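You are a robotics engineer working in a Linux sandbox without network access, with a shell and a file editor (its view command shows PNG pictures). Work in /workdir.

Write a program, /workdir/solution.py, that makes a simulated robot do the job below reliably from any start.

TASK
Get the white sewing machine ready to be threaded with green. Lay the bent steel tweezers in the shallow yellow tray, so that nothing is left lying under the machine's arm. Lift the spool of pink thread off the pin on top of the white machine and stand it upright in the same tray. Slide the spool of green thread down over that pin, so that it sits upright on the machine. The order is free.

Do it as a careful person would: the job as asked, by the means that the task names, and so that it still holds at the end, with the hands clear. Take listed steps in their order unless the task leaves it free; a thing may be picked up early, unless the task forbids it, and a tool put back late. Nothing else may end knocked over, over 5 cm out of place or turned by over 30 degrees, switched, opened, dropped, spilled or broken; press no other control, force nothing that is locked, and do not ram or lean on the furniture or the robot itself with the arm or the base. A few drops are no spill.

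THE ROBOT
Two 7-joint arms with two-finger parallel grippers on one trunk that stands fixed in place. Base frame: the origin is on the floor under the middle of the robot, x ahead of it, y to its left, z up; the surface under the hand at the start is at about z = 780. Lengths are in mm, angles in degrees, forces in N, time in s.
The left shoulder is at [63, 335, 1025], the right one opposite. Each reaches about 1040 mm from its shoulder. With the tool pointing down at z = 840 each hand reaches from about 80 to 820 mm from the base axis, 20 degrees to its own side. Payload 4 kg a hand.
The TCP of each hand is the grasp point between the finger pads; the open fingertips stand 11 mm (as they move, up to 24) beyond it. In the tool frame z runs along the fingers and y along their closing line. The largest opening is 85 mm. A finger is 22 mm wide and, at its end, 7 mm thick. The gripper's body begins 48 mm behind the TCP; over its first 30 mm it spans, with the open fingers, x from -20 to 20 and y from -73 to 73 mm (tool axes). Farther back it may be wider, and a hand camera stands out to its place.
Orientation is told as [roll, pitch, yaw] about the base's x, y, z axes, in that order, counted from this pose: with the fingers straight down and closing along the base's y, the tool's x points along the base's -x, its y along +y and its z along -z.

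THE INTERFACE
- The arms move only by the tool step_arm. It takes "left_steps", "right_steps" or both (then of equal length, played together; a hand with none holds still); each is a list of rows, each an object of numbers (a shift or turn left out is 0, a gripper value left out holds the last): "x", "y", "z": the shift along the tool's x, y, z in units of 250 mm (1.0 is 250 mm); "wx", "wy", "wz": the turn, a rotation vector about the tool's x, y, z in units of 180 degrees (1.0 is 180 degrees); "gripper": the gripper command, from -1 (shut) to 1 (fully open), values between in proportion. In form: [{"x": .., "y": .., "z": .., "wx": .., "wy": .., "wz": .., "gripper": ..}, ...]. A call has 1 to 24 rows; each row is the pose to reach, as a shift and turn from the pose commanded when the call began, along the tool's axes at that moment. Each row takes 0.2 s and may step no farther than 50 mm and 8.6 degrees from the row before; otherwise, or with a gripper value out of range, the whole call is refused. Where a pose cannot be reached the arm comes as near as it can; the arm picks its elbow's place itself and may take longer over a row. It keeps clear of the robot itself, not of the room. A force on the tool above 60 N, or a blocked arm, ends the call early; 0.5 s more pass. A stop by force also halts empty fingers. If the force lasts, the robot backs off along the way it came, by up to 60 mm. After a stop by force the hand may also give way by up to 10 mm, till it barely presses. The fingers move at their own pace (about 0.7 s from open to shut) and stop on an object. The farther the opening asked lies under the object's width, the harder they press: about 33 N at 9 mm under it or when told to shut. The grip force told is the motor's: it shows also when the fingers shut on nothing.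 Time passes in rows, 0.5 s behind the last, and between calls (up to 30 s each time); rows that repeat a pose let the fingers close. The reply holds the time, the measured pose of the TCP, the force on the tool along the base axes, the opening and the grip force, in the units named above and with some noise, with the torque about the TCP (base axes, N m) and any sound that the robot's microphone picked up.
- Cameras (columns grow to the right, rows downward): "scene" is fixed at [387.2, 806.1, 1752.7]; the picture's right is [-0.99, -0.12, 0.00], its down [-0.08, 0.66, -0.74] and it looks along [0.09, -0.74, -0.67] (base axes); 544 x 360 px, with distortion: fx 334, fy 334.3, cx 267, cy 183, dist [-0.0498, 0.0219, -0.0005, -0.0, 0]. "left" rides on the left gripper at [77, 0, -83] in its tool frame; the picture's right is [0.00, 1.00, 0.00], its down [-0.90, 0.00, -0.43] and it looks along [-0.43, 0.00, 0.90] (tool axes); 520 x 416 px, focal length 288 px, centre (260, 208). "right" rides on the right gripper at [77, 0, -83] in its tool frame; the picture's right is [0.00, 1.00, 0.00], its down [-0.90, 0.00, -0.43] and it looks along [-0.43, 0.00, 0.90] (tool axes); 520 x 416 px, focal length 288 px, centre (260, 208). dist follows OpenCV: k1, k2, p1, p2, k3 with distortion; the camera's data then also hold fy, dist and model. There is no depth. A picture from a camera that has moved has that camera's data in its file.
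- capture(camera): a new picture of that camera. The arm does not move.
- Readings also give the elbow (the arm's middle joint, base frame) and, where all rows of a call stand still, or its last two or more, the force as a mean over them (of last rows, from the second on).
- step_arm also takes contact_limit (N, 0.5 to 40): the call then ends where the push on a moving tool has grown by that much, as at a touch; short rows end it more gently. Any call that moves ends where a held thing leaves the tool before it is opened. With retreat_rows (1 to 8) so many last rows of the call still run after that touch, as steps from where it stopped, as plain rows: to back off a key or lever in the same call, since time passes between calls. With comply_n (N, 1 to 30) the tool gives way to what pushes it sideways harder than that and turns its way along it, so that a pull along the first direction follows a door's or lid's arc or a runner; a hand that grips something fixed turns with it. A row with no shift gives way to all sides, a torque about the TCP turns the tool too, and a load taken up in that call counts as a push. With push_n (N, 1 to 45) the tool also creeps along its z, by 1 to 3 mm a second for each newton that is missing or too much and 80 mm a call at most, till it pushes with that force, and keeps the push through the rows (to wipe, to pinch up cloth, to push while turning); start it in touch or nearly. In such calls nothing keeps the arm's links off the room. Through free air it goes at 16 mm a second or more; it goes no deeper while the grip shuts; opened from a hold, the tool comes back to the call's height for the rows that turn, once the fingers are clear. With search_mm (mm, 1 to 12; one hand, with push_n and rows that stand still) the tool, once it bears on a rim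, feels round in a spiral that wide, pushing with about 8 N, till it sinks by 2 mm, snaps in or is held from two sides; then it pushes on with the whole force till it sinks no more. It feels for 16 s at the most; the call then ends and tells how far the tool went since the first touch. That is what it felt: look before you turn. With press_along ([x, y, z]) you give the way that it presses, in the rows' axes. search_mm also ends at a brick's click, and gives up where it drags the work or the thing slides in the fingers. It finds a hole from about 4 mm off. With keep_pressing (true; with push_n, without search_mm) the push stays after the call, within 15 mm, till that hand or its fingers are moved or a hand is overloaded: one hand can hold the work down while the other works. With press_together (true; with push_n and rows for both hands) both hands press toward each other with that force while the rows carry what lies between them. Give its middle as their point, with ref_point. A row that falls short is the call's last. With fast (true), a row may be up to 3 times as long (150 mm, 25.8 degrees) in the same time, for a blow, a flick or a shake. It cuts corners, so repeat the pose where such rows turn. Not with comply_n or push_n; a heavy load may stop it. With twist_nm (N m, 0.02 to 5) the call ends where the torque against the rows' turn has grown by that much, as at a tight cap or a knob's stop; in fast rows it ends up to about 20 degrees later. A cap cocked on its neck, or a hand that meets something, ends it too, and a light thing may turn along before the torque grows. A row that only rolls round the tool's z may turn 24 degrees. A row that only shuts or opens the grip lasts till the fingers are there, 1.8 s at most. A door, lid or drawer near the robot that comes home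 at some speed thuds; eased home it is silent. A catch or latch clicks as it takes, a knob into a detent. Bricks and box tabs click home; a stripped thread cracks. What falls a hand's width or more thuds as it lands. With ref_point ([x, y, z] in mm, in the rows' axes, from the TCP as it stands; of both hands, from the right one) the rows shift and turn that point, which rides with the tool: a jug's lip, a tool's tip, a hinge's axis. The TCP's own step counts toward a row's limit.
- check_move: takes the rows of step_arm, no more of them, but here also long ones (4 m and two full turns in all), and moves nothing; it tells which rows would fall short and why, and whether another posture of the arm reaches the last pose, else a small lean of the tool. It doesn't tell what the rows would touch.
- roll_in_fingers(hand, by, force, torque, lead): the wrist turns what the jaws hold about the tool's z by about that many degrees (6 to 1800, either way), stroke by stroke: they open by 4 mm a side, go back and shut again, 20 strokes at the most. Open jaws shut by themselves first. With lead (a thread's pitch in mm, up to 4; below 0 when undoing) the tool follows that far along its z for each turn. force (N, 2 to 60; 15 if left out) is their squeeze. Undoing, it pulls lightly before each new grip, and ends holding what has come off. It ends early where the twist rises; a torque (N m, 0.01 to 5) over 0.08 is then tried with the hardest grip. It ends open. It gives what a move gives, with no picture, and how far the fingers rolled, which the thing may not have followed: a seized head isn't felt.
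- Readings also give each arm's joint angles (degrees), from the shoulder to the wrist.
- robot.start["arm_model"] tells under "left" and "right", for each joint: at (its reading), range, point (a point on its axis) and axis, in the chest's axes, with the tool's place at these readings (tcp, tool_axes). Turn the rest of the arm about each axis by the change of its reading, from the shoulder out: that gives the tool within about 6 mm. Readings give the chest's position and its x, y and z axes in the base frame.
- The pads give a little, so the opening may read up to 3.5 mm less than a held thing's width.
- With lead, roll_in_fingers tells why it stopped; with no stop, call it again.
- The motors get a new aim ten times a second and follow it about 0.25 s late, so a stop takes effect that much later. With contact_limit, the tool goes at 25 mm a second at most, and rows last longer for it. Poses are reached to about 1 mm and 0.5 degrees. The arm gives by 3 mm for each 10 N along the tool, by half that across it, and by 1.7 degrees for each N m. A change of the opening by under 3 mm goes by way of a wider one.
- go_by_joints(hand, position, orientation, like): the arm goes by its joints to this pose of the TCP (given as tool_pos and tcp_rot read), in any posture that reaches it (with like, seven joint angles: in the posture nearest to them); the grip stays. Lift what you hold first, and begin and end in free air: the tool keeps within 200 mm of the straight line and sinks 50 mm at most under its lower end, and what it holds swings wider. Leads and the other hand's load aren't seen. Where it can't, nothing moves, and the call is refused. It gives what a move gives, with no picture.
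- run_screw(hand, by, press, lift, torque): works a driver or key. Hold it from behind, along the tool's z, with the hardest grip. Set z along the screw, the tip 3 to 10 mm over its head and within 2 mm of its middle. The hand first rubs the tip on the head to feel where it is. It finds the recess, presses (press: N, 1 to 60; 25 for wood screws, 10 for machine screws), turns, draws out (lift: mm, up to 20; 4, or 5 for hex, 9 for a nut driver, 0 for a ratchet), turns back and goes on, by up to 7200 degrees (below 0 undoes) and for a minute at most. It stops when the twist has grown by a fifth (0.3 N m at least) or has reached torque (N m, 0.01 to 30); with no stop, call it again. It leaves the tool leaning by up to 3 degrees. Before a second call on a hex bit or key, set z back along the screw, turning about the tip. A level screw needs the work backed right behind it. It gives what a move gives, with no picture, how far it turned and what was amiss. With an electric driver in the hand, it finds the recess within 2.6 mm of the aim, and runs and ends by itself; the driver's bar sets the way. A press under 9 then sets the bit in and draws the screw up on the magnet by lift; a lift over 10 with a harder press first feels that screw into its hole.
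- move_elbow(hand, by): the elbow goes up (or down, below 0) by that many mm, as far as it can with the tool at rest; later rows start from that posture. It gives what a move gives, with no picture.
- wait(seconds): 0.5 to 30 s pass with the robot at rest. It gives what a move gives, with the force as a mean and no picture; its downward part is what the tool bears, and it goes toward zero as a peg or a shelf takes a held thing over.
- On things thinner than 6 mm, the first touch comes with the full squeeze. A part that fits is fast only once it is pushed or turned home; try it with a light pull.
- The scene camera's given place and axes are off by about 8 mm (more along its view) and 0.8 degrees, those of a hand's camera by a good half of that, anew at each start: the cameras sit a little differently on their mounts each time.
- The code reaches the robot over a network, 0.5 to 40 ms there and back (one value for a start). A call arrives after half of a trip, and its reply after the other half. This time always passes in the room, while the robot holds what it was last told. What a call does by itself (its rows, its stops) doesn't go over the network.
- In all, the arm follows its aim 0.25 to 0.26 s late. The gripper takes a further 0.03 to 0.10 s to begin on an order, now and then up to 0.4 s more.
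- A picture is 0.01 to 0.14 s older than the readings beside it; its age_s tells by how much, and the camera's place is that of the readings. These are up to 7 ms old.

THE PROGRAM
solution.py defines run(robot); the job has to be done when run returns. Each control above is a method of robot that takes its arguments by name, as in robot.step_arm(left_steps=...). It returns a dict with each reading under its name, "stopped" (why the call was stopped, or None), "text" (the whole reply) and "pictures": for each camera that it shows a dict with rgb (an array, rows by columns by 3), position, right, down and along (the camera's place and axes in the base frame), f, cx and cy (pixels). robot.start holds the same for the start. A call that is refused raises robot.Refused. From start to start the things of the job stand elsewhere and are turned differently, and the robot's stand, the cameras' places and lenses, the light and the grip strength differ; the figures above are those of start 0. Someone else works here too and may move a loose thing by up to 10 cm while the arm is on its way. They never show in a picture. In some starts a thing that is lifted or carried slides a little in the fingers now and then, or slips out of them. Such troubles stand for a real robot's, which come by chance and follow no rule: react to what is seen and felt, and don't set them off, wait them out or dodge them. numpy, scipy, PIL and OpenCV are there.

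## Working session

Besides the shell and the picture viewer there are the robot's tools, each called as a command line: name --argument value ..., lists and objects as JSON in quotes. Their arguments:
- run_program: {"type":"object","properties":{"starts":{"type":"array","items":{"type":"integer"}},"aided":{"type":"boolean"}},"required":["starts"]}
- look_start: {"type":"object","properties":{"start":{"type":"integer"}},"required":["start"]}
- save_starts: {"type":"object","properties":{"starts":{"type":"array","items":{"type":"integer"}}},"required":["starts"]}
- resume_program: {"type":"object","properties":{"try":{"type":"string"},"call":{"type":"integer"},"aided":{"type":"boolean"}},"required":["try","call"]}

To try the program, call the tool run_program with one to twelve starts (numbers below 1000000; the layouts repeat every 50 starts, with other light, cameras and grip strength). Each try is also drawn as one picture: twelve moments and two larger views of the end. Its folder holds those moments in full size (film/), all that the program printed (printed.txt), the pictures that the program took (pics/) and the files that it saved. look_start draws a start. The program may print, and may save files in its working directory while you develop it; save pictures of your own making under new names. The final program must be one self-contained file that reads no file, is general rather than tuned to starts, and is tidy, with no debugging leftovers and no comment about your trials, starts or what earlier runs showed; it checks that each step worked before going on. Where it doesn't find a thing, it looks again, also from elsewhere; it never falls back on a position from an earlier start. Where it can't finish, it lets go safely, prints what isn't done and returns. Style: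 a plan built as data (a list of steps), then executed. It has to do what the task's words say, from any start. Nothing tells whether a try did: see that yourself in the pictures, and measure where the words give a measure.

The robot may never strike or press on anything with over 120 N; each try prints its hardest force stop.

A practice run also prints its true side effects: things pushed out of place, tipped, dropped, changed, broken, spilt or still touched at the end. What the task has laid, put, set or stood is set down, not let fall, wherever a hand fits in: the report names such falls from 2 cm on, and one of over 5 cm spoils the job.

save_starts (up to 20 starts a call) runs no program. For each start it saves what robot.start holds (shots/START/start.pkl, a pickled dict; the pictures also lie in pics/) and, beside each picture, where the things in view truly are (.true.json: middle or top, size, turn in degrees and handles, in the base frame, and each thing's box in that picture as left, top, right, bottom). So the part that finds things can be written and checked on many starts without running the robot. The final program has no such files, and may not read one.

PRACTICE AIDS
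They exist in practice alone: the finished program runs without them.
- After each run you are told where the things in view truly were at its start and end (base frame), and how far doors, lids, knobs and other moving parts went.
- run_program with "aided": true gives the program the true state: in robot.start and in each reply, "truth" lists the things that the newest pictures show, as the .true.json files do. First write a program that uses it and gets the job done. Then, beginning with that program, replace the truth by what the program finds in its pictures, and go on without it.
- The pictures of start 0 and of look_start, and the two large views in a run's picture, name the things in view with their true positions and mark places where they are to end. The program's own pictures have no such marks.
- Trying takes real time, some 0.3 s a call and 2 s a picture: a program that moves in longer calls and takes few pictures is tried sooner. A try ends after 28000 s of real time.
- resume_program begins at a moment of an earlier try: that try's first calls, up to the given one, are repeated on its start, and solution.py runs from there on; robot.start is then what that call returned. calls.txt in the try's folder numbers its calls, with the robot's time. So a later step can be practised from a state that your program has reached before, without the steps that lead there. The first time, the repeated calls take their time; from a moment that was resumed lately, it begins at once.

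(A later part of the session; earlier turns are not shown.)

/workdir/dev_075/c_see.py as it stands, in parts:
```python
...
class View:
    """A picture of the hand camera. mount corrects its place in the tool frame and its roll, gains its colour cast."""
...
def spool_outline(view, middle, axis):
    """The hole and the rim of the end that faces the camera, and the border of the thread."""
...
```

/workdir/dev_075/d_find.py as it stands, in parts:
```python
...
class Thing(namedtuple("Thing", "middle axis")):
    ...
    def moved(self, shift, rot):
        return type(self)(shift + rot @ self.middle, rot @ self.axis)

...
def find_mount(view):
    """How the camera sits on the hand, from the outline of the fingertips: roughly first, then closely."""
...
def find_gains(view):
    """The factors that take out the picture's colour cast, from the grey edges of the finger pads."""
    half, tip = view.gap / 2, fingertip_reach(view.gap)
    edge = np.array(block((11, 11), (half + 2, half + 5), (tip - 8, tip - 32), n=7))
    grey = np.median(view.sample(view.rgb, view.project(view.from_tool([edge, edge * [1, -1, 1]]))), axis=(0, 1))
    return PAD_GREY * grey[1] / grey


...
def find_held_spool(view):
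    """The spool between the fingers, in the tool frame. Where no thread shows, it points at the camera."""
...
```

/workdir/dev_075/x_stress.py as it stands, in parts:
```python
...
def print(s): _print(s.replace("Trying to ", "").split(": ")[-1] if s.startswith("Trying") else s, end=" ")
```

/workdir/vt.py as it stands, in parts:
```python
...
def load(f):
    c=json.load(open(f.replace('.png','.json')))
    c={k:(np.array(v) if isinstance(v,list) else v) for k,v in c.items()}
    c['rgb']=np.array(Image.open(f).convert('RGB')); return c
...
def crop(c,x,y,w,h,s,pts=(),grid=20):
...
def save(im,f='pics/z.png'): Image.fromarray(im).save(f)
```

run_program --starts '[705,706,707,708,709,710,711,712,713,714,715,716]'

```text
start 705: the program ran to its end; ended at 245 s after 120 calls; force stops 0; side effects: none; picture: runs/075_start705/film.png
truly, at the start (base frame, mm): bent tweezers middle [768.0, -25.0, 865.0], turned 62.0 degrees; empty parts tray top [470.0, 230.0, 782.0], turned -90.0 degrees; thread spool middle [802.0, -155.0, 1093.0], turned 96.0 degrees; thread spool middle [541.0, -174.0, 801.0], turned 33.0 degrees; front machine spool pin top [802.0, -155.0, 1071.0], turned -90.0 degrees; front machine stitch dial middle [696.0, -158.0, 1010.0], turned to 0.0 degrees (shut 0.0, open 180.0); front machine bobbin winder middle [756.0, -128.0, 1076.0], slid to 0.0 (shut 0.0, open 10.0)
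truly, at the end (base frame, mm): bent tweezers middle [474.0, 234.0, 787.0], turned 57.0 degrees; empty parts tray top [470.0, 230.0, 782.0], turned -90.0 degrees; thread spool middle [458.0, 266.0, 804.0], turned -174.0 degrees; thread spool middle [803.0, -155.0, 1093.0], turned -10.0 degrees; front machine spool pin top [802.0, -155.0, 1071.0], turned -90.0 degrees; front machine stitch dial middle [696.0, -158.0, 1010.0], turned to 0.0 degrees (shut 0.0, open 180.0); front machine bobbin winder middle [756.0, -128.0, 1076.0], slid to 0.0 (shut 0.0, open 10.0)
truly, parts that move: front machine stitch dial turns from 0 (shut) to 180 (open) degrees: 0 at the start, 0 to 0 on the way, 0 at the end; front machine bobbin winder slides from 0 (shut) to 10 (open) mm: 0 at the start, 0 to 0 on the way, 0 at the end; front machine stitch length dial turns from 0 (shut) to 120 (open) degrees: 40 at the start, 40 to 40 on the way, 40 at the end; front machine tension dial turns from 0 (shut) to 200 (open) degrees: 80 at the start, 80 to 80 on the way, 80 at the end; front machine handwheel turns from 0 (shut) to 360 (open) degrees: -0 at the start, -0 to -0 on the way, -0 at the end; front machine reverse lever slides from 0 (shut) to 13 (open) mm: -0 at the start, -0 to -0 on the way, -0 at the end; tweezers leg turns from 0 (shut) to 3 (open) degrees: -0 at the start, -0 to 3.1 on the way, -0 at the end; rear machine stitch dial turns from 0 (shut) to 180 (open) degrees: 0 at the start, 0 to 0 on the way, 0 at the end
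The job is done.

start 706: the program ran to its end; ended at 319 s after 152 calls; force stops 0; side effects: none; picture: runs/075_start706/film.png
truly, at the start (base frame, mm): bent tweezers middle [668.0, -126.0, 865.0], turned 62.0 degrees; empty parts tray top [370.0, 130.0, 782.0], turned -90.0 degrees; thread spool middle [702.0, -255.0, 1093.0], turned 96.0 degrees; thread spool middle [274.0, -88.0, 801.0], turned 149.0 degrees; front machine spool pin top [702.0, -255.0, 1071.0], turned -90.0 degrees; front machine stitch dial middle [596.0, -258.0, 1010.0], turned to 0.0 degrees (shut 0.0, open 180.0); front machine bobbin winder middle [656.0, -228.0, 1076.0], slid to 0.0 (shut 0.0, open 10.0); front machine tension dial middle [658.0, -112.0, 1073.0], turned to 80.0 degrees (shut 0.0, open 200.0); front machine stitch length dial middle [596.0, -258.0, 944.0], turned to 40.0 degrees (shut 0.0, open 120.0)
truly, at the end (base frame, mm): bent tweezers middle [367.0, 135.0, 787.0], turned 119.0 degrees; empty parts tray top [370.0, 130.0, 782.0], turned -90.0 degrees; thread spool middle [383.0, 165.0, 804.0], turned -180.0 degrees; thread spool middle [701.0, -256.0, 1093.0], turned 154.0 degrees; front machine spool pin top [702.0, -255.0, 1071.0], turned -90.0 degrees; front machine tension dial middle [658.0, -112.0, 1073.0], turned to 80.0 degrees (shut 0.0, open 200.0); front machine bobbin winder middle [656.0, -228.0, 1076.0], slid to 0.0 (shut 0.0, open 10.0); front machine stitch dial middle [596.0, -258.0, 1010.0], turned to 0.0 degrees (shut 0.0, open 180.0); front machine stitch length dial middle [596.0, -258.0, 944.0], turned to 40.0 degrees (shut 0.0, open 120.0); front machine handwheel middle [666.0, -328.0, 1000.0], turned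 to -0.0 degrees (shut 0.0, open 360.0)
truly, parts that move: front machine stitch dial turns from 0 (shut) to 180 (open) degrees: 0 at the start, 0 to 0 on the way, 0 at the end; front machine bobbin winder slides from 0 (shut) to 10 (open) mm: 0 at the start, 0 to 0 on the way, 0 at the end; front machine tension dial turns from 0 (shut) to 200 (open) degrees: 80 at the start, 80 to 80 on the way, 80 at the end; front machine stitch length dial turns from 0 (shut) to 120 (open) degrees: 40 at the start, 40 to 40 on the way, 40 at the end; front machine handwheel turns from 0 (shut) to 360 (open) degrees: -0 at the start, -0 to -0 on the way, -0 at the end; front machine reverse lever slides from 0 (shut) to 13 (open) mm: -0 at the start, -0 to -0 on the way, -0 at the end; tweezers leg turns from 0 (shut) to 3 (open) degrees: -0 at the start, -0 to 3.1 on the way, -0 at the end; front machine bobbin cover slides from 0 (shut) to 32 (open) mm: 0 at the start, 0 to 0 on the way, 0 at the end
Trying to slide the green spool over the pin: something is in the way.
Trying to slide the green spool over the pin: the fingers lost the green spool.
The job is done.

start 707: the program ran to its end; ended at 331 s after 153 calls; force stops 0; side effects: none; picture: runs/075_start707/film.png
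truly, at the start (base frame, mm): bent tweezers middle [668.0, -25.0, 865.0], turned 62.0 degrees; empty parts tray top [370.0, 230.0, 782.0], turned -90.0 degrees; thread spool middle [702.0, -155.0, 1093.0], turned 96.0 degrees; thread spool middle [285.0, 185.0, 801.0], turned 89.0 degrees; front machine spool pin top [702.0, -155.0, 1071.0], turned -90.0 degrees; front machine stitch dial middle [596.0, -158.0, 1010.0], turned to 0.0 degrees (shut 0.0, open 180.0); front machine bobbin winder middle [656.0, -128.0, 1076.0], slid to 0.0 (shut 0.0, open 10.0); front machine tension dial middle [658.0, -12.0, 1073.0], turned to 80.0 degrees (shut 0.0, open 200.0); front machine stitch length dial middle [596.0, -158.0, 944.0], turned to 40.0 degrees (shut 0.0, open 120.0); front machine handwheel middle [666.0, -227.0, 1000.0], turned to -0.0 degrees (shut 0.0, open 360.0); front machine reverse lever middle [595.0, -158.0, 890.0], slid to -0.0 (shut 0.0, open 13.0)
truly, at the end (base frame, mm): bent tweezers middle [373.0, 230.0, 787.0], turned 57.0 degrees; empty parts tray top [370.0, 231.0, 782.0], turned -90.0 degrees; thread spool middle [703.0, -155.0, 1093.0], turned 18.0 degrees; front machine spool pin top [702.0, -155.0, 1071.0], turned -90.0 degrees; front machine bobbin winder middle [656.0, -128.0, 1076.0], slid to 0.0 (shut 0.0, open 10.0); front machine stitch dial middle [596.0, -158.0, 1010.0], turned to 0.0 degrees (shut 0.0, open 180.0); front machine tension dial middle [658.0, -12.0, 1073.0], turned to 80.0 degrees (shut 0.0, open 200.0); front machine stitch length dial middle [596.0, -158.0, 944.0], turned to 40.0 degrees (shut 0.0, open 120.0); front machine handwheel middle [666.0, -227.0, 1000.0], turned to 0.0 degrees (shut 0.0, open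 360.0)
truly, parts that move: front machine stitch dial turns from 0 (shut) to 180 (open) degrees: 0 at the start, 0 to 0 on the way, 0 at the end; front machine bobbin winder slides from 0 (shut) to 10 (open) mm: 0 at the start, 0 to 0 on the way, 0 at the end; front machine tension dial turns from 0 (shut) to 200 (open) degrees: 80 at the start, 80 to 80 on the way, 80 at the end; front machine stitch length dial turns from 0 (shut) to 120 (open) degrees: 40 at the start, 40 to 40 on the way, 40 at the end; front machine handwheel turns from 0 (shut) to 360 (open) degrees: -0 at the start, -0 to -0 on the way, 0 at the end; front machine reverse lever slides from 0 (shut) to 13 (open) mm: -0 at the start, -0 to -0 on the way, -0 at the end; tweezers leg turns from 0 (shut) to 3 (open) degrees: -0 at the start, -0 to 3.1 on the way, -0 at the end; front machine bobbin cover slides from 0 (shut) to 32 (open) mm: 0 at the start, 0 to 0 on the way, 0 at the end
Trying to stand the pink spool in the tray: there is no clear way to the tray.
The job is done.

start 708: the program ran to its end; ended at 272 s after 136 calls; force stops 0; side effects: none; picture: runs/075_start708/film.png
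truly, at the start (base frame, mm): bent tweezers middle [718.0, -76.0, 865.0], turned 62.0 degrees; empty parts tray top [420.0, 180.0, 782.0], turned -90.0 degrees; thread spool middle [752.0, -205.0, 1093.0], turned 96.0 degrees; thread spool middle [380.0, -213.0, 801.0], turned -147.0 degrees; front machine spool pin top [752.0, -205.0, 1071.0], turned -90.0 degrees; front machine stitch dial middle [646.0, -208.0, 1010.0], turned to 0.0 degrees (shut 0.0, open 180.0); front machine bobbin winder middle [706.0, -178.0, 1076.0], slid to 0.0 (shut 0.0, open 10.0); front machine tension dial middle [708.0, -62.0, 1073.0], turned to 80.0 degrees (shut 0.0, open 200.0); front machine stitch length dial middle [646.0, -208.0, 944.0], turned to 40.0 degrees (shut 0.0, open 120.0)
truly, at the end (base frame, mm): empty parts tray top [420.0, 180.0, 782.0], turned -90.0 degrees; thread spool middle [409.0, 209.0, 804.0], turned -179.0 degrees; thread spool middle [753.0, -205.0, 1093.0], turned 153.0 degrees; front machine spool pin top [752.0, -205.0, 1071.0], turned -90.0 degrees; front machine bobbin winder middle [706.0, -178.0, 1076.0], slid to 0.0 (shut 0.0, open 10.0); front machine stitch dial middle [646.0, -208.0, 1010.0], turned to 0.0 degrees (shut 0.0, open 180.0); front machine tension dial middle [708.0, -62.0, 1073.0], turned to 80.0 degrees (shut 0.0, open 200.0); front machine stitch length dial middle [646.0, -208.0, 944.0], turned to 40.0 degrees (shut 0.0, open 120.0)
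truly, parts that move: front machine stitch dial turns from 0 (shut) to 180 (open) degrees: 0 at the start, 0 to 0 on the way, 0 at the end; front machine bobbin winder slides from 0 (shut) to 10 (open) mm: 0 at the start, 0 to 0 on the way, 0 at the end; front machine tension dial turns from 0 (shut) to 200 (open) degrees: 80 at the start, 80 to 80 on the way, 80 at the end; front machine stitch length dial turns from 0 (shut) to 120 (open) degrees: 40 at the start, 40 to 40 on the way, 40 at the end; front machine handwheel turns from 0 (shut) to 360 (open) degrees: -0 at the start, -0 to -0 on the way, 0 at the end; front machine reverse lever slides from 0 (shut) to 13 (open) mm: -0 at the start, -0 to -0 on the way, -0 at the end; tweezers leg turns from 0 (shut) to 3 (open) degrees: -0 at the start, -0 to 3.1 on the way, -0 at the end; front machine presser foot slides from 0 (shut) to 9 (open) mm: -0 at the start, -0 to -0 on the way, -0 at the end
Trying to slide the green spool over the pin: the fingers missed the green spool.
The job is done.

start 709: the program ran to its end; ended at 269 s after 127 calls; force stops 0; side effects: none; picture: runs/075_start709/film.png
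truly, at the start (base frame, mm): bent tweezers middle [668.0, -26.0, 865.0], turned 62.0 degrees; empty parts tray top [370.0, 230.0, 782.0], turned -90.0 degrees; thread spool middle [702.0, -155.0, 1093.0], turned 96.0 degrees; thread spool middle [203.0, 87.0, 801.0], turned -93.0 degrees; front machine spool pin top [702.0, -155.0, 1071.0], turned -90.0 degrees; front machine bobbin winder middle [656.0, -128.0, 1076.0], slid to 0.0 (shut 0.0, open 10.0); front machine stitch dial middle [596.0, -158.0, 1010.0], turned to 0.0 degrees (shut 0.0, open 180.0); front machine tension dial middle [658.0, -12.0, 1073.0], turned to 80.0 degrees (shut 0.0, open 200.0); front machine stitch length dial middle [596.0, -158.0, 944.0], turned to 40.0 degrees (shut 0.0, open 120.0); front machine handwheel middle [666.0, -228.0, 1000.0], turned to -0.0 degrees (shut 0.0, open 360.0); front machine reverse lever middle [595.0, -158.0, 890.0], slid to -0.0 (shut 0.0, open 13.0)
truly, at the end (base frame, mm): bent tweezers middle [373.0, 231.0, 787.0], turned 57.0 degrees; empty parts tray top [370.0, 231.0, 782.0], turned -90.0 degrees; thread spool middle [356.0, 264.0, 804.0], turned -179.0 degrees; thread spool middle [702.0, -154.0, 1093.0], turned 177.0 degrees; front machine spool pin top [702.0, -155.0, 1071.0], turned -90.0 degrees; front machine bobbin winder middle [656.0, -128.0, 1076.0], slid to 0.0 (shut 0.0, open 10.0); front machine stitch dial middle [596.0, -158.0, 1010.0], turned to 0.0 degrees (shut 0.0, open 180.0); front machine tension dial middle [658.0, -12.0, 1073.0], turned to 80.0 degrees (shut 0.0, open 200.0); front machine stitch length dial middle [596.0, -158.0, 944.0], turned to 40.0 degrees (shut 0.0, open 120.0); front machine handwheel middle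 [666.0, -228.0, 1000.0], turned to 0.0 degrees (shut 0.0, open 360.0)
truly, parts that move: front machine bobbin winder slides from 0 (shut) to 10 (open) mm: 0 at the start, 0 to 0 on the way, 0 at the end; front machine stitch dial turns from 0 (shut) to 180 (open) degrees: 0 at the start, 0 to 0 on the way, 0 at the end; front machine tension dial turns from 0 (shut) to 200 (open) degrees: 80 at the start, 80 to 80 on the way, 80 at the end; front machine stitch length dial turns from 0 (shut) to 120 (open) degrees: 40 at the start, 40 to 40 on the way, 40 at the end; front machine handwheel turns from 0 (shut) to 360 (open) degrees: -0 at the start, -0 to -0 on the way, 0 at the end; front machine reverse lever slides from 0 (shut) to 13 (open) mm: -0 at the start, -0 to -0 on the way, -0 at the end; tweezers leg turns from 0 (shut) to 3 (open) degrees: -0 at the start, -0 to 3.1 on the way, -0 at the end; front machine bobbin cover slides from 0 (shut) to 32 (open) mm: 0 at the start, 0 to 0 on the way, 0 at the end
The job is done.

start 710: the program ran to its end; ended at 503 s after 240 calls; force stops 0; side effects: none; picture: runs/075_start710/film.png
truly, at the start (base frame, mm): bent tweezers middle [718.0, -176.0, 865.0], turned 62.0 degrees; empty parts tray top [420.0, 80.0, 782.0], turned -90.0 degrees; thread spool middle [752.0, -305.0, 1093.0], turned 96.0 degrees; thread spool middle [317.0, -152.0, 801.0], turned 28.0 degrees; front machine spool pin top [752.0, -305.0, 1071.0], turned -90.0 degrees; denim swatch middle [573.0, 306.0, 781.0]; cotton swatch middle [583.0, 446.0, 780.0]; empty parts tray middle [420.0, 80.0, 789.0], turned -90.0 degrees; calico swatch middle [574.0, 167.0, 780.0]; front machine stitch dial middle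 [646.0, -308.0, 1010.0], turned to 0.0 degrees (shut 0.0, open 180.0)
truly, at the end (base frame, mm): empty parts tray top [420.0, 80.0, 782.0], turned -90.0 degrees; thread spool middle [408.0, 113.0, 804.0], turned 16.0 degrees; thread spool middle [753.0, -305.0, 1093.0], turned -33.0 degrees; front machine spool pin top [752.0, -305.0, 1071.0], turned -90.0 degrees; front machine tension dial middle [708.0, -162.0, 1073.0], turned to 80.0 degrees (shut 0.0, open 200.0); front machine bobbin winder middle [706.0, -278.0, 1076.0], slid to 0.0 (shut 0.0, open 10.0); front machine stitch dial middle [646.0, -308.0, 1010.0], turned to 0.0 degrees (shut 0.0, open 180.0)
truly, parts that move: front machine stitch dial turns from 0 (shut) to 180 (open) degrees: 0 at the start, 0 to 0 on the way, 0 at the end; front machine tension dial turns from 0 (shut) to 200 (open) degrees: 80 at the start, 80 to 80 on the way, 80 at the end; front machine bobbin winder slides from 0 (shut) to 10 (open) mm: 0 at the start, 0 to 0 on the way, 0 at the end; front machine stitch length dial turns from 0 (shut) to 120 (open) degrees: 40 at the start, 40 to 40 on the way, 40 at the end; front machine reverse lever slides from 0 (shut) to 13 (open) mm: -0 at the start, -0 to -0 on the way, -0 at the end; tweezers leg turns from 0 (shut) to 3 (open) degrees: -0 at the start, -0 to 3.1 on the way, -0 at the end; front machine handwheel turns from 0 (shut) to 360 (open) degrees: -0 at the start, -0 to -0 on the way, -0 at the end; front machine bobbin cover slides from 0 (shut) to 32 (open) mm: 0 at the start, 0 to 0 on the way, 0 at the end
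Trying to lay the tweezers in the tray: the fingers lost the tweezers.
Trying to stand the pink spool in the tray: there is no clear way to the tray.
Trying to stand the pink spool in the tray: things keep moving.
Trying to slide the green spool over the pin: something is in the way.
The job is done.

start 711: the program ran to its end; ended at 314 s after 149 calls; force stops 0; side effects: none; picture: runs/075_start711/film.png
truly, at the start (base frame, mm): bent tweezers middle [868.0, -26.0, 865.0], turned 62.0 degrees; empty parts tray top [570.0, 230.0, 782.0], turned -90.0 degrees; thread spool middle [902.0, -155.0, 1093.0], turned 96.0 degrees; thread spool middle [588.0, -179.0, 801.0], turned -135.0 degrees; front machine spool pin top [902.0, -155.0, 1071.0], turned -90.0 degrees
truly, at the end (base frame, mm): bent tweezers middle [575.0, 235.0, 787.0], turned 57.0 degrees; empty parts tray top [570.0, 230.0, 782.0], turned -90.0 degrees; thread spool middle [580.0, 193.0, 804.0], turned 74.0 degrees; thread spool middle [903.0, -155.0, 1093.0], turned 177.0 degrees; front machine spool pin top [902.0, -155.0, 1071.0], turned -90.0 degrees
truly, parts that move: front machine stitch dial turns from 0 (shut) to 180 (open) degrees: 0 at the start, 0 to 0 on the way, 0 at the end; front machine bobbin winder slides from 0 (shut) to 10 (open) mm: 0 at the start, 0 to 0 on the way, 0 at the end; front machine stitch length dial turns from 0 (shut) to 120 (open) degrees: 40 at the start, 40 to 40 on the way, 40 at the end; front machine tension dial turns from 0 (shut) to 200 (open) degrees: 80 at the start, 79.9 to 80 on the way, 79.9 at the end; front machine handwheel turns from 0 (shut) to 360 (open) degrees: -0 at the start, -0 to -0 on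 the way, 0 at the end; front machine reverse lever slides from 0 (shut) to 13 (open) mm: -0 at the start, -0 to -0 on the way, -0 at the end; tweezers leg turns from 0 (shut) to 3 (open) degrees: -0 at the start, -0 to 3.1 on the way, -0 at the end; rear machine stitch dial turns from 0 (shut) to 180 (open) degrees: 0 at the start, 0 to 0 on the way, 0 at the end
Trying to stand the pink spool in the tray: there is no clear way to the tray.
The job is done.

start 712: the program ran to its end; ended at 334 s after 181 calls; force stops 0; side effects: none; picture: runs/075_start712/film.png
truly, at the start (base frame, mm): bent tweezers middle [818.0, -26.0, 865.0], turned 62.0 degrees; empty parts tray top [520.0, 230.0, 782.0], turned -90.0 degrees; thread spool middle [852.0, -155.0, 1093.0], turned 96.0 degrees; thread spool middle [520.0, -137.0, 801.0], turned 127.0 degrees; front machine spool pin top [852.0, -155.0, 1071.0], turned -90.0 degrees
truly, at the end (base frame, mm): bent tweezers middle [710.0, -18.0, 824.0], turned -4.0 degrees; empty parts tray top [520.0, 230.0, 782.0], turned -90.0 degrees; thread spool middle [508.0, 194.0, 804.0], turned 138.0 degrees; thread spool middle [852.0, -156.0, 1093.0], turned 63.0 degrees; front machine spool pin top [852.0, -155.0, 1071.0], turned -90.0 degrees
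truly, parts that move: front machine stitch dial turns from 0 (shut) to 180 (open) degrees: 0 at the start, 0 to 0 on the way, 0 at the end; front machine bobbin winder slides from 0 (shut) to 10 (open) mm: 0 at the start, 0 to 0 on the way, 0 at the end; front machine stitch length dial turns from 0 (shut) to 120 (open) degrees: 40 at the start, 40 to 40 on the way, 40 at the end; front machine tension dial turns from 0 (shut) to 200 (open) degrees: 80 at the start, 80 to 80 on the way, 80 at the end; front machine handwheel turns from 0 (shut) to 360 (open) degrees: -0 at the start, -0 to -0 on the way, -0 at the end; front machine reverse lever slides from 0 (shut) to 13 (open) mm: -0 at the start, -0 to -0 on the way, -0 at the end; tweezers leg turns from 0 (shut) to 3 (open) degrees: -0 at the start, -0 to 3.1 on the way, -0 at the end; rear machine stitch dial turns from 0 (shut) to 180 (open) degrees: 0 at the start, 0 to 0 on the way, 0 at the end
Trying to lay the tweezers in the tray: the fingers lost the tweezers.
Trying to lay the tweezers in the tray: there is no clear way to the tweezers.
Trying to lay the tweezers in the tray: there is no clear way to the tweezers.
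Trying to lay the tweezers in the tray: there is no clear way to the tweezers.
Trying to lay the tweezers in the tray: there is no clear way to the tweezers.
Trying to lay the tweezers in the tray: there is no clear way to the tweezers.
Trying to lay the tweezers in the tray: there is no clear way to the tweezers.
Trying to lay the tweezers in the tray: there is no clear way to the tweezers.
Trying to lay the tweezers in the tray: there is no clear way to the tweezers.
Trying to lay the tweezers in the tray: there is no clear way to the tweezers.
Trying to lay the tweezers in the tray: there is no clear way to the tweezers.
Trying to lay the tweezers in the tray: there is no clear way to the tweezers.
Trying to lay the tweezers in the tray: there is no clear way to the tweezers.
Trying to lay the tweezers in the tray: there is no clear way to the tweezers.
Trying to lay the tweezers in the tray: there is no clear way to the tweezers.
Not done: lay the tweezers in the tray.

start 713: the program ran to its end; ended at 254 s after 132 calls; force stops 0; side effects: none; picture: runs/075_start713/film.png
truly, at the start (base frame, mm): bent tweezers middle [968.0, -26.0, 865.0], turned 62.0 degrees; empty parts tray top [670.0, 230.0, 782.0], turned -90.0 degrees; thread spool middle [1002.0, -155.0, 1093.0], turned 96.0 degrees; thread spool middle [655.0, -27.0, 801.0], turned -92.0 degrees; front machine spool pin top [1002.0, -155.0, 1071.0], turned -90.0 degrees
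truly, at the end (base frame, mm): bent tweezers middle [674.0, 232.0, 787.0], turned 57.0 degrees; empty parts tray top [670.0, 231.0, 782.0], turned -90.0 degrees; thread spool middle [654.0, 261.0, 804.0], turned 145.0 degrees; thread spool middle [1003.0, -155.0, 1093.0], turned -122.0 degrees; front machine spool pin top [1002.0, -155.0, 1071.0], turned -90.0 degrees
truly, parts that move: front machine stitch dial turns from 0 (shut) to 180 (open) degrees: 0 at the start, 0 to 0 on the way, 0 at the end; front machine bobbin winder slides from 0 (shut) to 10 (open) mm: 0 at the start, 0 to 0 on the way, 0 at the end; front machine tension dial turns from 0 (shut) to 200 (open) degrees: 80 at the start, 80 to 80 on the way, 80 at the end; front machine stitch length dial turns from 0 (shut) to 120 (open) degrees: 40 at the start, 40 to 40 on the way, 40 at the end; front machine handwheel turns from 0 (shut) to 360 (open) degrees: -0 at the start, -0 to -0 on the way, 0 at the end; front machine reverse lever slides from 0 (shut) to 13 (open) mm: -0 at the start, -0 to -0 on the way, -0 at the end; front machine needle bar slides from 0 (shut) to 32 (open) mm: 0 at the start, 0 to 0 on the way, 0 at the end; tweezers leg turns from 0 (shut) to 3 (open) degrees: -0 at the start, -0 to 3.1 on the way, -0 at the end
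Trying to slide the green spool over the pin: the fingers missed the green spool.
The job is done.

start 714: the program ran to its end; ended at 256 s after 124 calls; force stops 0; side effects: none; picture: runs/075_start714/film.png
truly, at the start (base frame, mm): bent tweezers middle [818.0, -76.0, 865.0], turned 62.0 degrees; empty parts tray top [520.0, 180.0, 782.0], turned -90.0 degrees; thread spool middle [852.0, -205.0, 1093.0], turned 96.0 degrees; thread spool middle [581.0, -1.0, 801.0], turned 66.0 degrees; front machine spool pin top [852.0, -205.0, 1071.0], turned -90.0 degrees
truly, at the end (base frame, mm): empty parts tray top [521.0, 180.0, 782.0], turned -90.0 degrees; thread spool middle [499.0, 206.0, 804.0], turned 151.0 degrees; thread spool middle [853.0, -205.0, 1093.0], turned 16.0 degrees; front machine spool pin top [852.0, -205.0, 1071.0], turned -90.0 degrees
truly, parts that move: front machine stitch dial turns from 0 (shut) to 180 (open) degrees: 0 at the start, 0 to 0 on the way, 0 at the end; front machine bobbin winder slides from 0 (shut) to 10 (open) mm: 0 at the start, 0 to 0 on the way, 0 at the end; front machine stitch length dial turns from 0 (shut) to 120 (open) degrees: 40 at the start, 40 to 40 on the way, 40 at the end; front machine tension dial turns from 0 (shut) to 200 (open) degrees: 80 at the start, 80 to 80 on the way, 80 at the end; front machine handwheel turns from 0 (shut) to 360 (open) degrees: -0 at the start, -0 to -0 on the way, 0 at the end; front machine reverse lever slides from 0 (shut) to 13 (open) mm: -0 at the start, -0 to -0 on the way, -0 at the end; tweezers leg turns from 0 (shut) to 3 (open) degrees: -0 at the start, -0 to 3.1 on the way, -0 at the end; rear machine stitch dial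 turns from 0 (shut) to 180 (open) degrees: 0 at the start, 0 to 0 on the way, 0 at the end
The job is done.

start 715: the program ran to its end; ended at 238 s after 120 calls; force stops 0; side effects: none; picture: runs/075_start715/film.png
truly, at the start (base frame, mm): bent tweezers middle [818.0, -76.0, 865.0], turned 62.0 degrees; empty parts tray top [520.0, 180.0, 782.0], turned -90.0 degrees; thread spool middle [852.0, -205.0, 1093.0], turned 96.0 degrees; thread spool middle [488.0, -109.0, 801.0], turned -148.0 degrees; front machine spool pin top [852.0, -205.0, 1071.0], turned -90.0 degrees
truly, at the end (base frame, mm): bent tweezers middle [524.0, 182.0, 787.0], turned 58.0 degrees; empty parts tray top [521.0, 181.0, 782.0], turned -90.0 degrees; thread spool middle [507.0, 212.0, 804.0], turned 171.0 degrees; thread spool middle [852.0, -206.0, 1093.0], turned 142.0 degrees; front machine spool pin top [852.0, -205.0, 1071.0], turned -90.0 degrees
truly, parts that move: front machine stitch dial turns from 0 (shut) to 180 (open) degrees: 0 at the start, 0 to 0 on the way, 0 at the end; front machine bobbin winder slides from 0 (shut) to 10 (open) mm: 0 at the start, 0 to 0 on the way, 0 at the end; front machine stitch length dial turns from 0 (shut) to 120 (open) degrees: 40 at the start, 40 to 40 on the way, 40 at the end; front machine tension dial turns from 0 (shut) to 200 (open) degrees: 80 at the start, 80 to 80 on the way, 80 at the end; front machine handwheel turns from 0 (shut) to 360 (open) degrees: -0 at the start, -0 to -0 on the way, -0 at the end; front machine reverse lever slides from 0 (shut) to 13 (open) mm: -0 at the start, -0 to -0 on the way, -0 at the end; tweezers leg turns from 0 (shut) to 3 (open) degrees: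 -0 at the start, -0 to 3.1 on the way, -0 at the end; rear machine stitch dial turns from 0 (shut) to 180 (open) degrees: 0 at the start, 0 to 0 on the way, 0 at the end
The job is done.

start 716: the program ran to its end; ended at 240 s after 122 calls; force stops 0; side effects: none; picture: runs/075_start716/film.png
truly, at the start (base frame, mm): bent tweezers middle [768.0, -126.0, 865.0], turned 62.0 degrees; empty parts tray top [470.0, 130.0, 782.0], turned -90.0 degrees; thread spool middle [802.0, -255.0, 1093.0], turned 96.0 degrees; thread spool middle [489.0, -282.0, 801.0], turned 118.0 degrees; front machine spool pin top [802.0, -255.0, 1071.0], turned -90.0 degrees
truly, at the end (base frame, mm): empty parts tray top [470.0, 131.0, 782.0], turned -90.0 degrees; thread spool middle [456.0, 161.0, 804.0], turned 154.0 degrees; thread spool middle [802.0, -255.0, 1093.0], turned 57.0 degrees; front machine spool pin top [802.0, -255.0, 1071.0], turned -90.0 degrees; front machine tension dial middle [758.0, -112.0, 1073.0], turned to 80.0 degrees (shut 0.0, open 200.0); front machine stitch dial middle [696.0, -258.0, 1010.0], turned to 0.0 degrees (shut 0.0, open 180.0); front machine bobbin winder middle [756.0, -228.0, 1076.0], slid to 0.0 (shut 0.0, open 10.0)
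truly, parts that move: front machine tension dial turns from 0 (shut) to 200 (open) degrees: 80 at the start, 80 to 80 on the way, 80 at the end; front machine stitch dial turns from 0 (shut) to 180 (open) degrees: 0 at the start, 0 to 0 on the way, 0 at the end; front machine bobbin winder slides from 0 (shut) to 10 (open) mm: 0 at the start, 0 to 0 on the way, 0 at the end; front machine stitch length dial turns from 0 (shut) to 120 (open) degrees: 40 at the start, 40 to 40 on the way, 40 at the end; front machine reverse lever slides from 0 (shut) to 13 (open) mm: -0 at the start, -0 to -0 on the way, -0 at the end; front machine handwheel turns from 0 (shut) to 360 (open) degrees: -0 at the start, -0 to -0 on the way, -0 at the end; tweezers leg turns from 0 (shut) to 3 (open) degrees: -0 at the start, -0 to 3.1 on the way, -0 at the end; front machine presser foot slides from 0 (shut) to 9 (open) mm: -0 at the start, -0 to -0 on the way, -0 at the end
The job is done.
```

```bash
cd /workdir; cp cand_075.py final_075.py
cat > ends.py <<'P'
import glob,json,sys,numpy as np
from PIL import Image,ImageDraw
def proj(f,p):
    j=json.load(open(f[:-4]+'.json')); d=np.array(p)-j['position']; z=d@j['along']; return np.array([260+288*(d@j['right'])/z,208+288*(d@j['down'])/z]),z
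A=[a.split(':') for a in sys.argv[2:]]; o=Image.new('RGB',(260*len(A),260))
for k,(r,x,y) in enumerate(A):
    P=sorted(glob.glob(f'runs/{sys.argv[1]}_start{r}/pics/*_right.png'))
    for f in P[::-1]:
        px,z=proj(f,(float(x),float(y),790))
        if 100<z<320 and abs(px[0]-260)<120 and abs(px[1]-190)<100:
            a,b=px.astype(int); im=Image.open(f).crop((a-100,b-100,a+100,b+100)).resize((260,260)); ImageDraw.Draw(im).text((4,4),r,fill=(0,0,0)); o.paste(im,(260*k,0)); print(r,len(P)-P.index(f),'from last'); break
o.save('pics/z.png')
P
python3 ends.py 075 707:370:231 708:420:180 710:420:80 714:521:180 716:470:131
python3 - <<'P'
import glob,json,numpy as np
from PIL import Image,ImageDraw
for r,a,b in((712,5,12),(707,8,19),(711,8,19)):
    P=sorted(glob.glob(f'runs/075_start{r}/pics/*_right.png')); print(r)
    for i,f in list(enumerate(P))[a:b]:
        j=json.load(open(f[:-4]+'.json')); print(' ',i,f[-13:-10],np.round(j['position']).astype(int),np.round(j['along'],2))
P=sorted(glob.glob('runs/075_start712/pics/*_right.png'))
o=Image.new('RGB',(1560,416))
for k,i in enumerate((7,8,9)): o.paste(Image.open(P[i]),(520*k,0))
o.save('pics/y.png')
P
for r in 707 711; do sed -n 58,76p runs/075_start$r/calls.txt | tr '\n' ';'; echo; done; sed -n 18,40p runs/075_start712/calls.txt | tr '\n' ';'
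```

```text
707 2 from last
708 2 from last
710 2 from last
714 2 from last
716 2 from last
712
  5 022 [ 646  -50 1028] [ 0.59  0.16 -0.79]
  6 026 [ 670  -27 1034] [ 0.64  0.01 -0.77]
  7 042 [ 639   -6 1028] [ 0.62  0.01 -0.79]
  8 047 [ 516  208 1041] [-0.01 -0.04 -1.  ]
  9 054 [ 443 -184 1005] [ 0.1   0.38 -0.92]
  10 058 [ 440   66 1005] [ 0.1   0.38 -0.92]
  11 062 [ 602  -33 1005] [ 0.1   0.38 -0.92]
707
  8 060 [ 365  208 1048] [-0.01 -0.03 -1.  ]
  9 065 [ 534 -158 1262] [ 0.62  0.01 -0.79]
  10 068 [ 596 -138 1276] [ 0.56 -0.09 -0.82]
  11 076 [ 665 -150 1211] [ 0.56 -0.09 -0.82]
  12 079 [ 664 -150 1271] [ 0.56 -0.09 -0.82]
  13 088 [ 326  146 1018] [ 0.13  0.49 -0.86]
  14 093 [ 370 -220 1007] [-0.28  0.49 -0.82]
  15 104 [ 345 -255 1006] [-0.14  0.5  -0.86]
  16 107 [ 357 -194  985] [-0.29  0.49 -0.82]
  17 118 [ 260  123 1010] [ 0.49  0.29 -0.82]
  18 123 [ 326  143 1019] [ 0.13  0.49 -0.86]
711
  8 055 [ 564  212 1046] [-0.01 -0.04 -1.  ]
  9 059 [ 740 -199 1262] [ 0.6   0.16 -0.79]
  10 062 [ 796 -174 1276] [ 0.55  0.1  -0.83]
  11 070 [ 864 -162 1211] [ 0.55  0.1  -0.83]
  12 073 [ 865 -161 1272] [ 0.55  0.1  -0.83]
  13 083 [ 454  164 1011] [ 0.54  0.15 -0.83]
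  14 088 [ 557  188 1043] [-0.    0.29 -0.96]
  15 094 [ 475  283 1038] [ 0.32 -0.09 -0.94]
  16 098 [ 561   23 1052] [-0.06 -0.04 -1.  ]
  17 104 [ 464 -189  989] [ 0.13  0.5  -0.86]
  18 107 [ 486 -105  986] [ 0.19  0.53 -0.83]
58 126.3 s wait;59 126.3 s capture;60 129.5 s step_arm;61 130.5 s wait;62 130.5 s capture;63 131.4 s step_arm;64 135.5 s step_arm;65 140.3 s step_arm;66 145.5 s go_by_joints;67 150.2 s go_by_joints;68 151.2 s wait;69 151.2 s capture;70 158.6 s go_by_joints;71 162.7 s go_by_joints;72 163.7 s wait;73 163.7 s capture;74 165.5 s step_arm;75 170.5 s step_arm;76 173.9 s step_arm;
58 119.2 s capture;59 120.1 s step_arm;60 124.2 s step_arm;61 129.0 s step_arm;62 133.5 s go_by_joints;63 137.3 s go_by_joints;64 138.3 s wait;65 138.3 s capture;66 144.4 s go_by_joints;67 147.2 s go_by_joints;68 148.2 s wait;69 148.3 s capture;70 153.0 s go_by_joints;71 158.9 s go_by_joints;72 160.6 s go_by_joints;73 161.6 s wait;74 161.6 s capture;75 169.8 s go_by_joints;76 170.8 s wait;
18 49.8 s go_by_joints;19 50.8 s wait;20 50.8 s capture;21 52.8 s step_arm;22 54.0 s step_arm;23 58.7 s step_arm;24 60.7 s step_arm;25 61.4 s step_arm;26 62.8 s step_arm;27 63.6 s step_arm;28 65.8 s step_arm;29 67.2 s go_by_joints;30 68.4 s go_by_joints;31 70.0 s step_arm;32 71.0 s wait;33 71.0 s capture;34 75.3 s go_by_joints;35 78.3 s go_by_joints;36 79.3 s wait;37 79.4 s capture;38 83.6 s go_by_joints;39 87.4 s go_by_joints;40 88.9 s go_by_joints;
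```

View /workdir/pics/z.png

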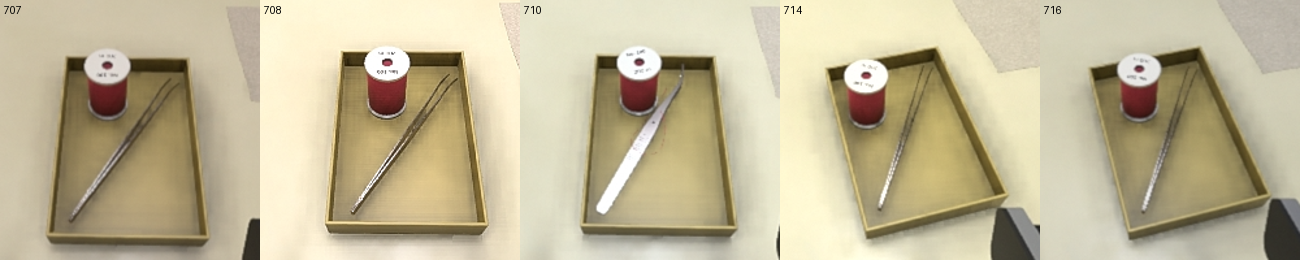

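View /workdir/pics/y.png

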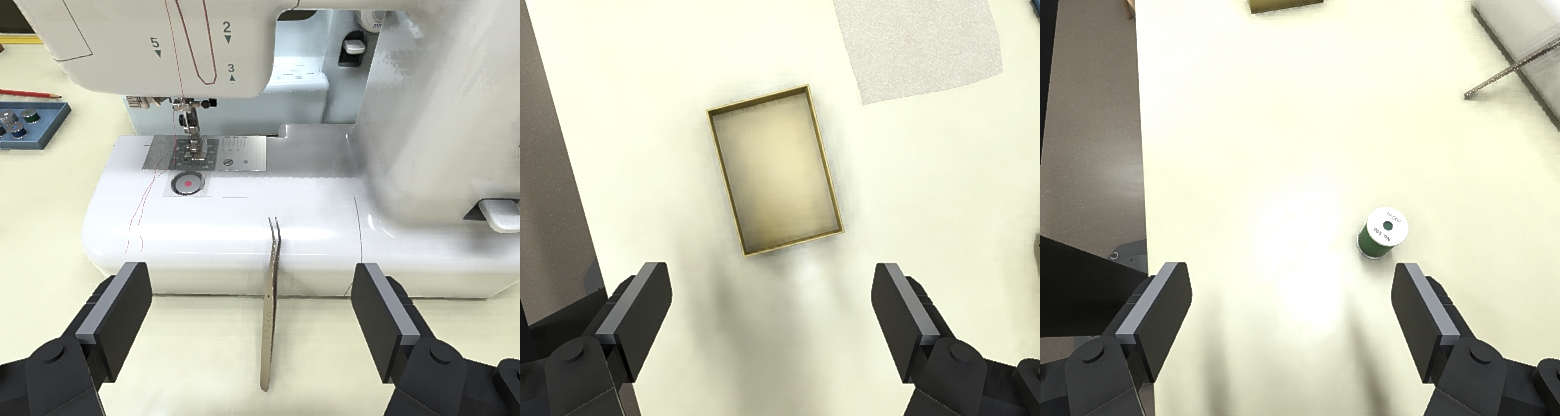

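```bash
cd /workdir; cat > tv31.py <<'P'
import glob,json,sys,numpy as np
from PIL import Image,ImageDraw
exec(open('final_075.py').read())
np.set_printoptions(precision=1,suppress=True)
def load(f):
    j=json.load(open(f[:-4]+'.json')); j['rgb']=np.array(Image.open(f).convert('RGB')); return j
def calib(P):
    M=[find_mount(View(load(f),85)) for f in P[1:4]]; m=np.median([x for x in M if x is not None],axis=0); return m,find_gains(View(load(P[2]),85,m))
if __name__=='__main__':
  o=Image.new('RGB',(1560,832))
  for k,(r,idx) in enumerate(((707,(12,13,14)),(711,(12,13,14,15,16)),(710,range(13,24)))):
    P=sorted(glob.glob(f'runs/075_start{r}/pics/*_right.png')); m,g=calib(P); shown=0
    for i in idx:
        v=View(load(P[i]),27,m,g); h=find_held_spool(v); print(r,i,np.round(v.tool_pos),h and (h.middle,int(np.degrees(np.arctan2(-h.axis[2],h.axis[0])))))
        if h and v.tool_pos[2]<1000 and shown<2:
            im=Image.open(P[i]).convert('RGB'); d=ImageDraw.Draw(im); d.text((4,4),f'{r} {i}',fill=(0,0,0)); ol=spool_outline(v,*h.moved(v.tool_pos,v.tool_rot))
            for p in ol.pixels[ol.shown]: d.point(tuple(p+.5),fill=(0,0,255))
            o.paste(im,(520*k,416*shown)); shown+=1
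  o.save('pics/z.png')
P
python3 tv31.py
```

```text
707 12 [ 697. -156. 1163.] (array([-6.8, -0.1,  8.3]), 30)
707 13 [333. 171. 908.] (array([-7. , -0. ,  8.6]), 29)
707 14 [ 354. -191.  899.] (array([-7.2, -0. ,  8.7]), 29)
711 12 [ 897. -155. 1163.] (array([-5.8, -0.1,  9.2]), 30)
711 13 [485. 173. 902.] (array([-6.7, -0.1,  8.6]), 47)
711 14 [556. 187. 930.] (array([-9.9, -0.1,  3.6]), 44)
711 15 [479. 282. 924.] (array([-14.3,  -0.1,   8.6]), 45)
711 16 [525.   2. 947.] (array([-15.2,  -0.1,   9.4]), 45)
710 13 [ 745. -307. 1102.] (array([-5. , -0. , 11.5]), 29)
710 14 [ 745. -307. 1163.] (array([-4.9,  0. , 11.2]), 29)
710 15 [458. -61. 900.] (array([-7.3,  0. ,  5.6]), 31)
710 16 [ 412. -410.  900.] (array([-4.8, -0.1,  6.4]), 47)
710 17 [ 373. -447.  924.] (array([-5.1, -0. ,  6.6]), 47)
710 18 [ 322. -502.  898.] None
710 19 [ 332. -445.  877.] None
710 20 [334.  77. 902.] (array([-7. ,  0. , 11.2]), 29)
710 21 [326.  47. 900.] (array([-6.9, -0. , 11. ]), 29)
710 22 [404.  14. 908.] (array([-7.6, -0. , 10.7]), 31)
710 23 [338.  45. 912.] (array([-7.5, -0. , 10.5]), 31)
```

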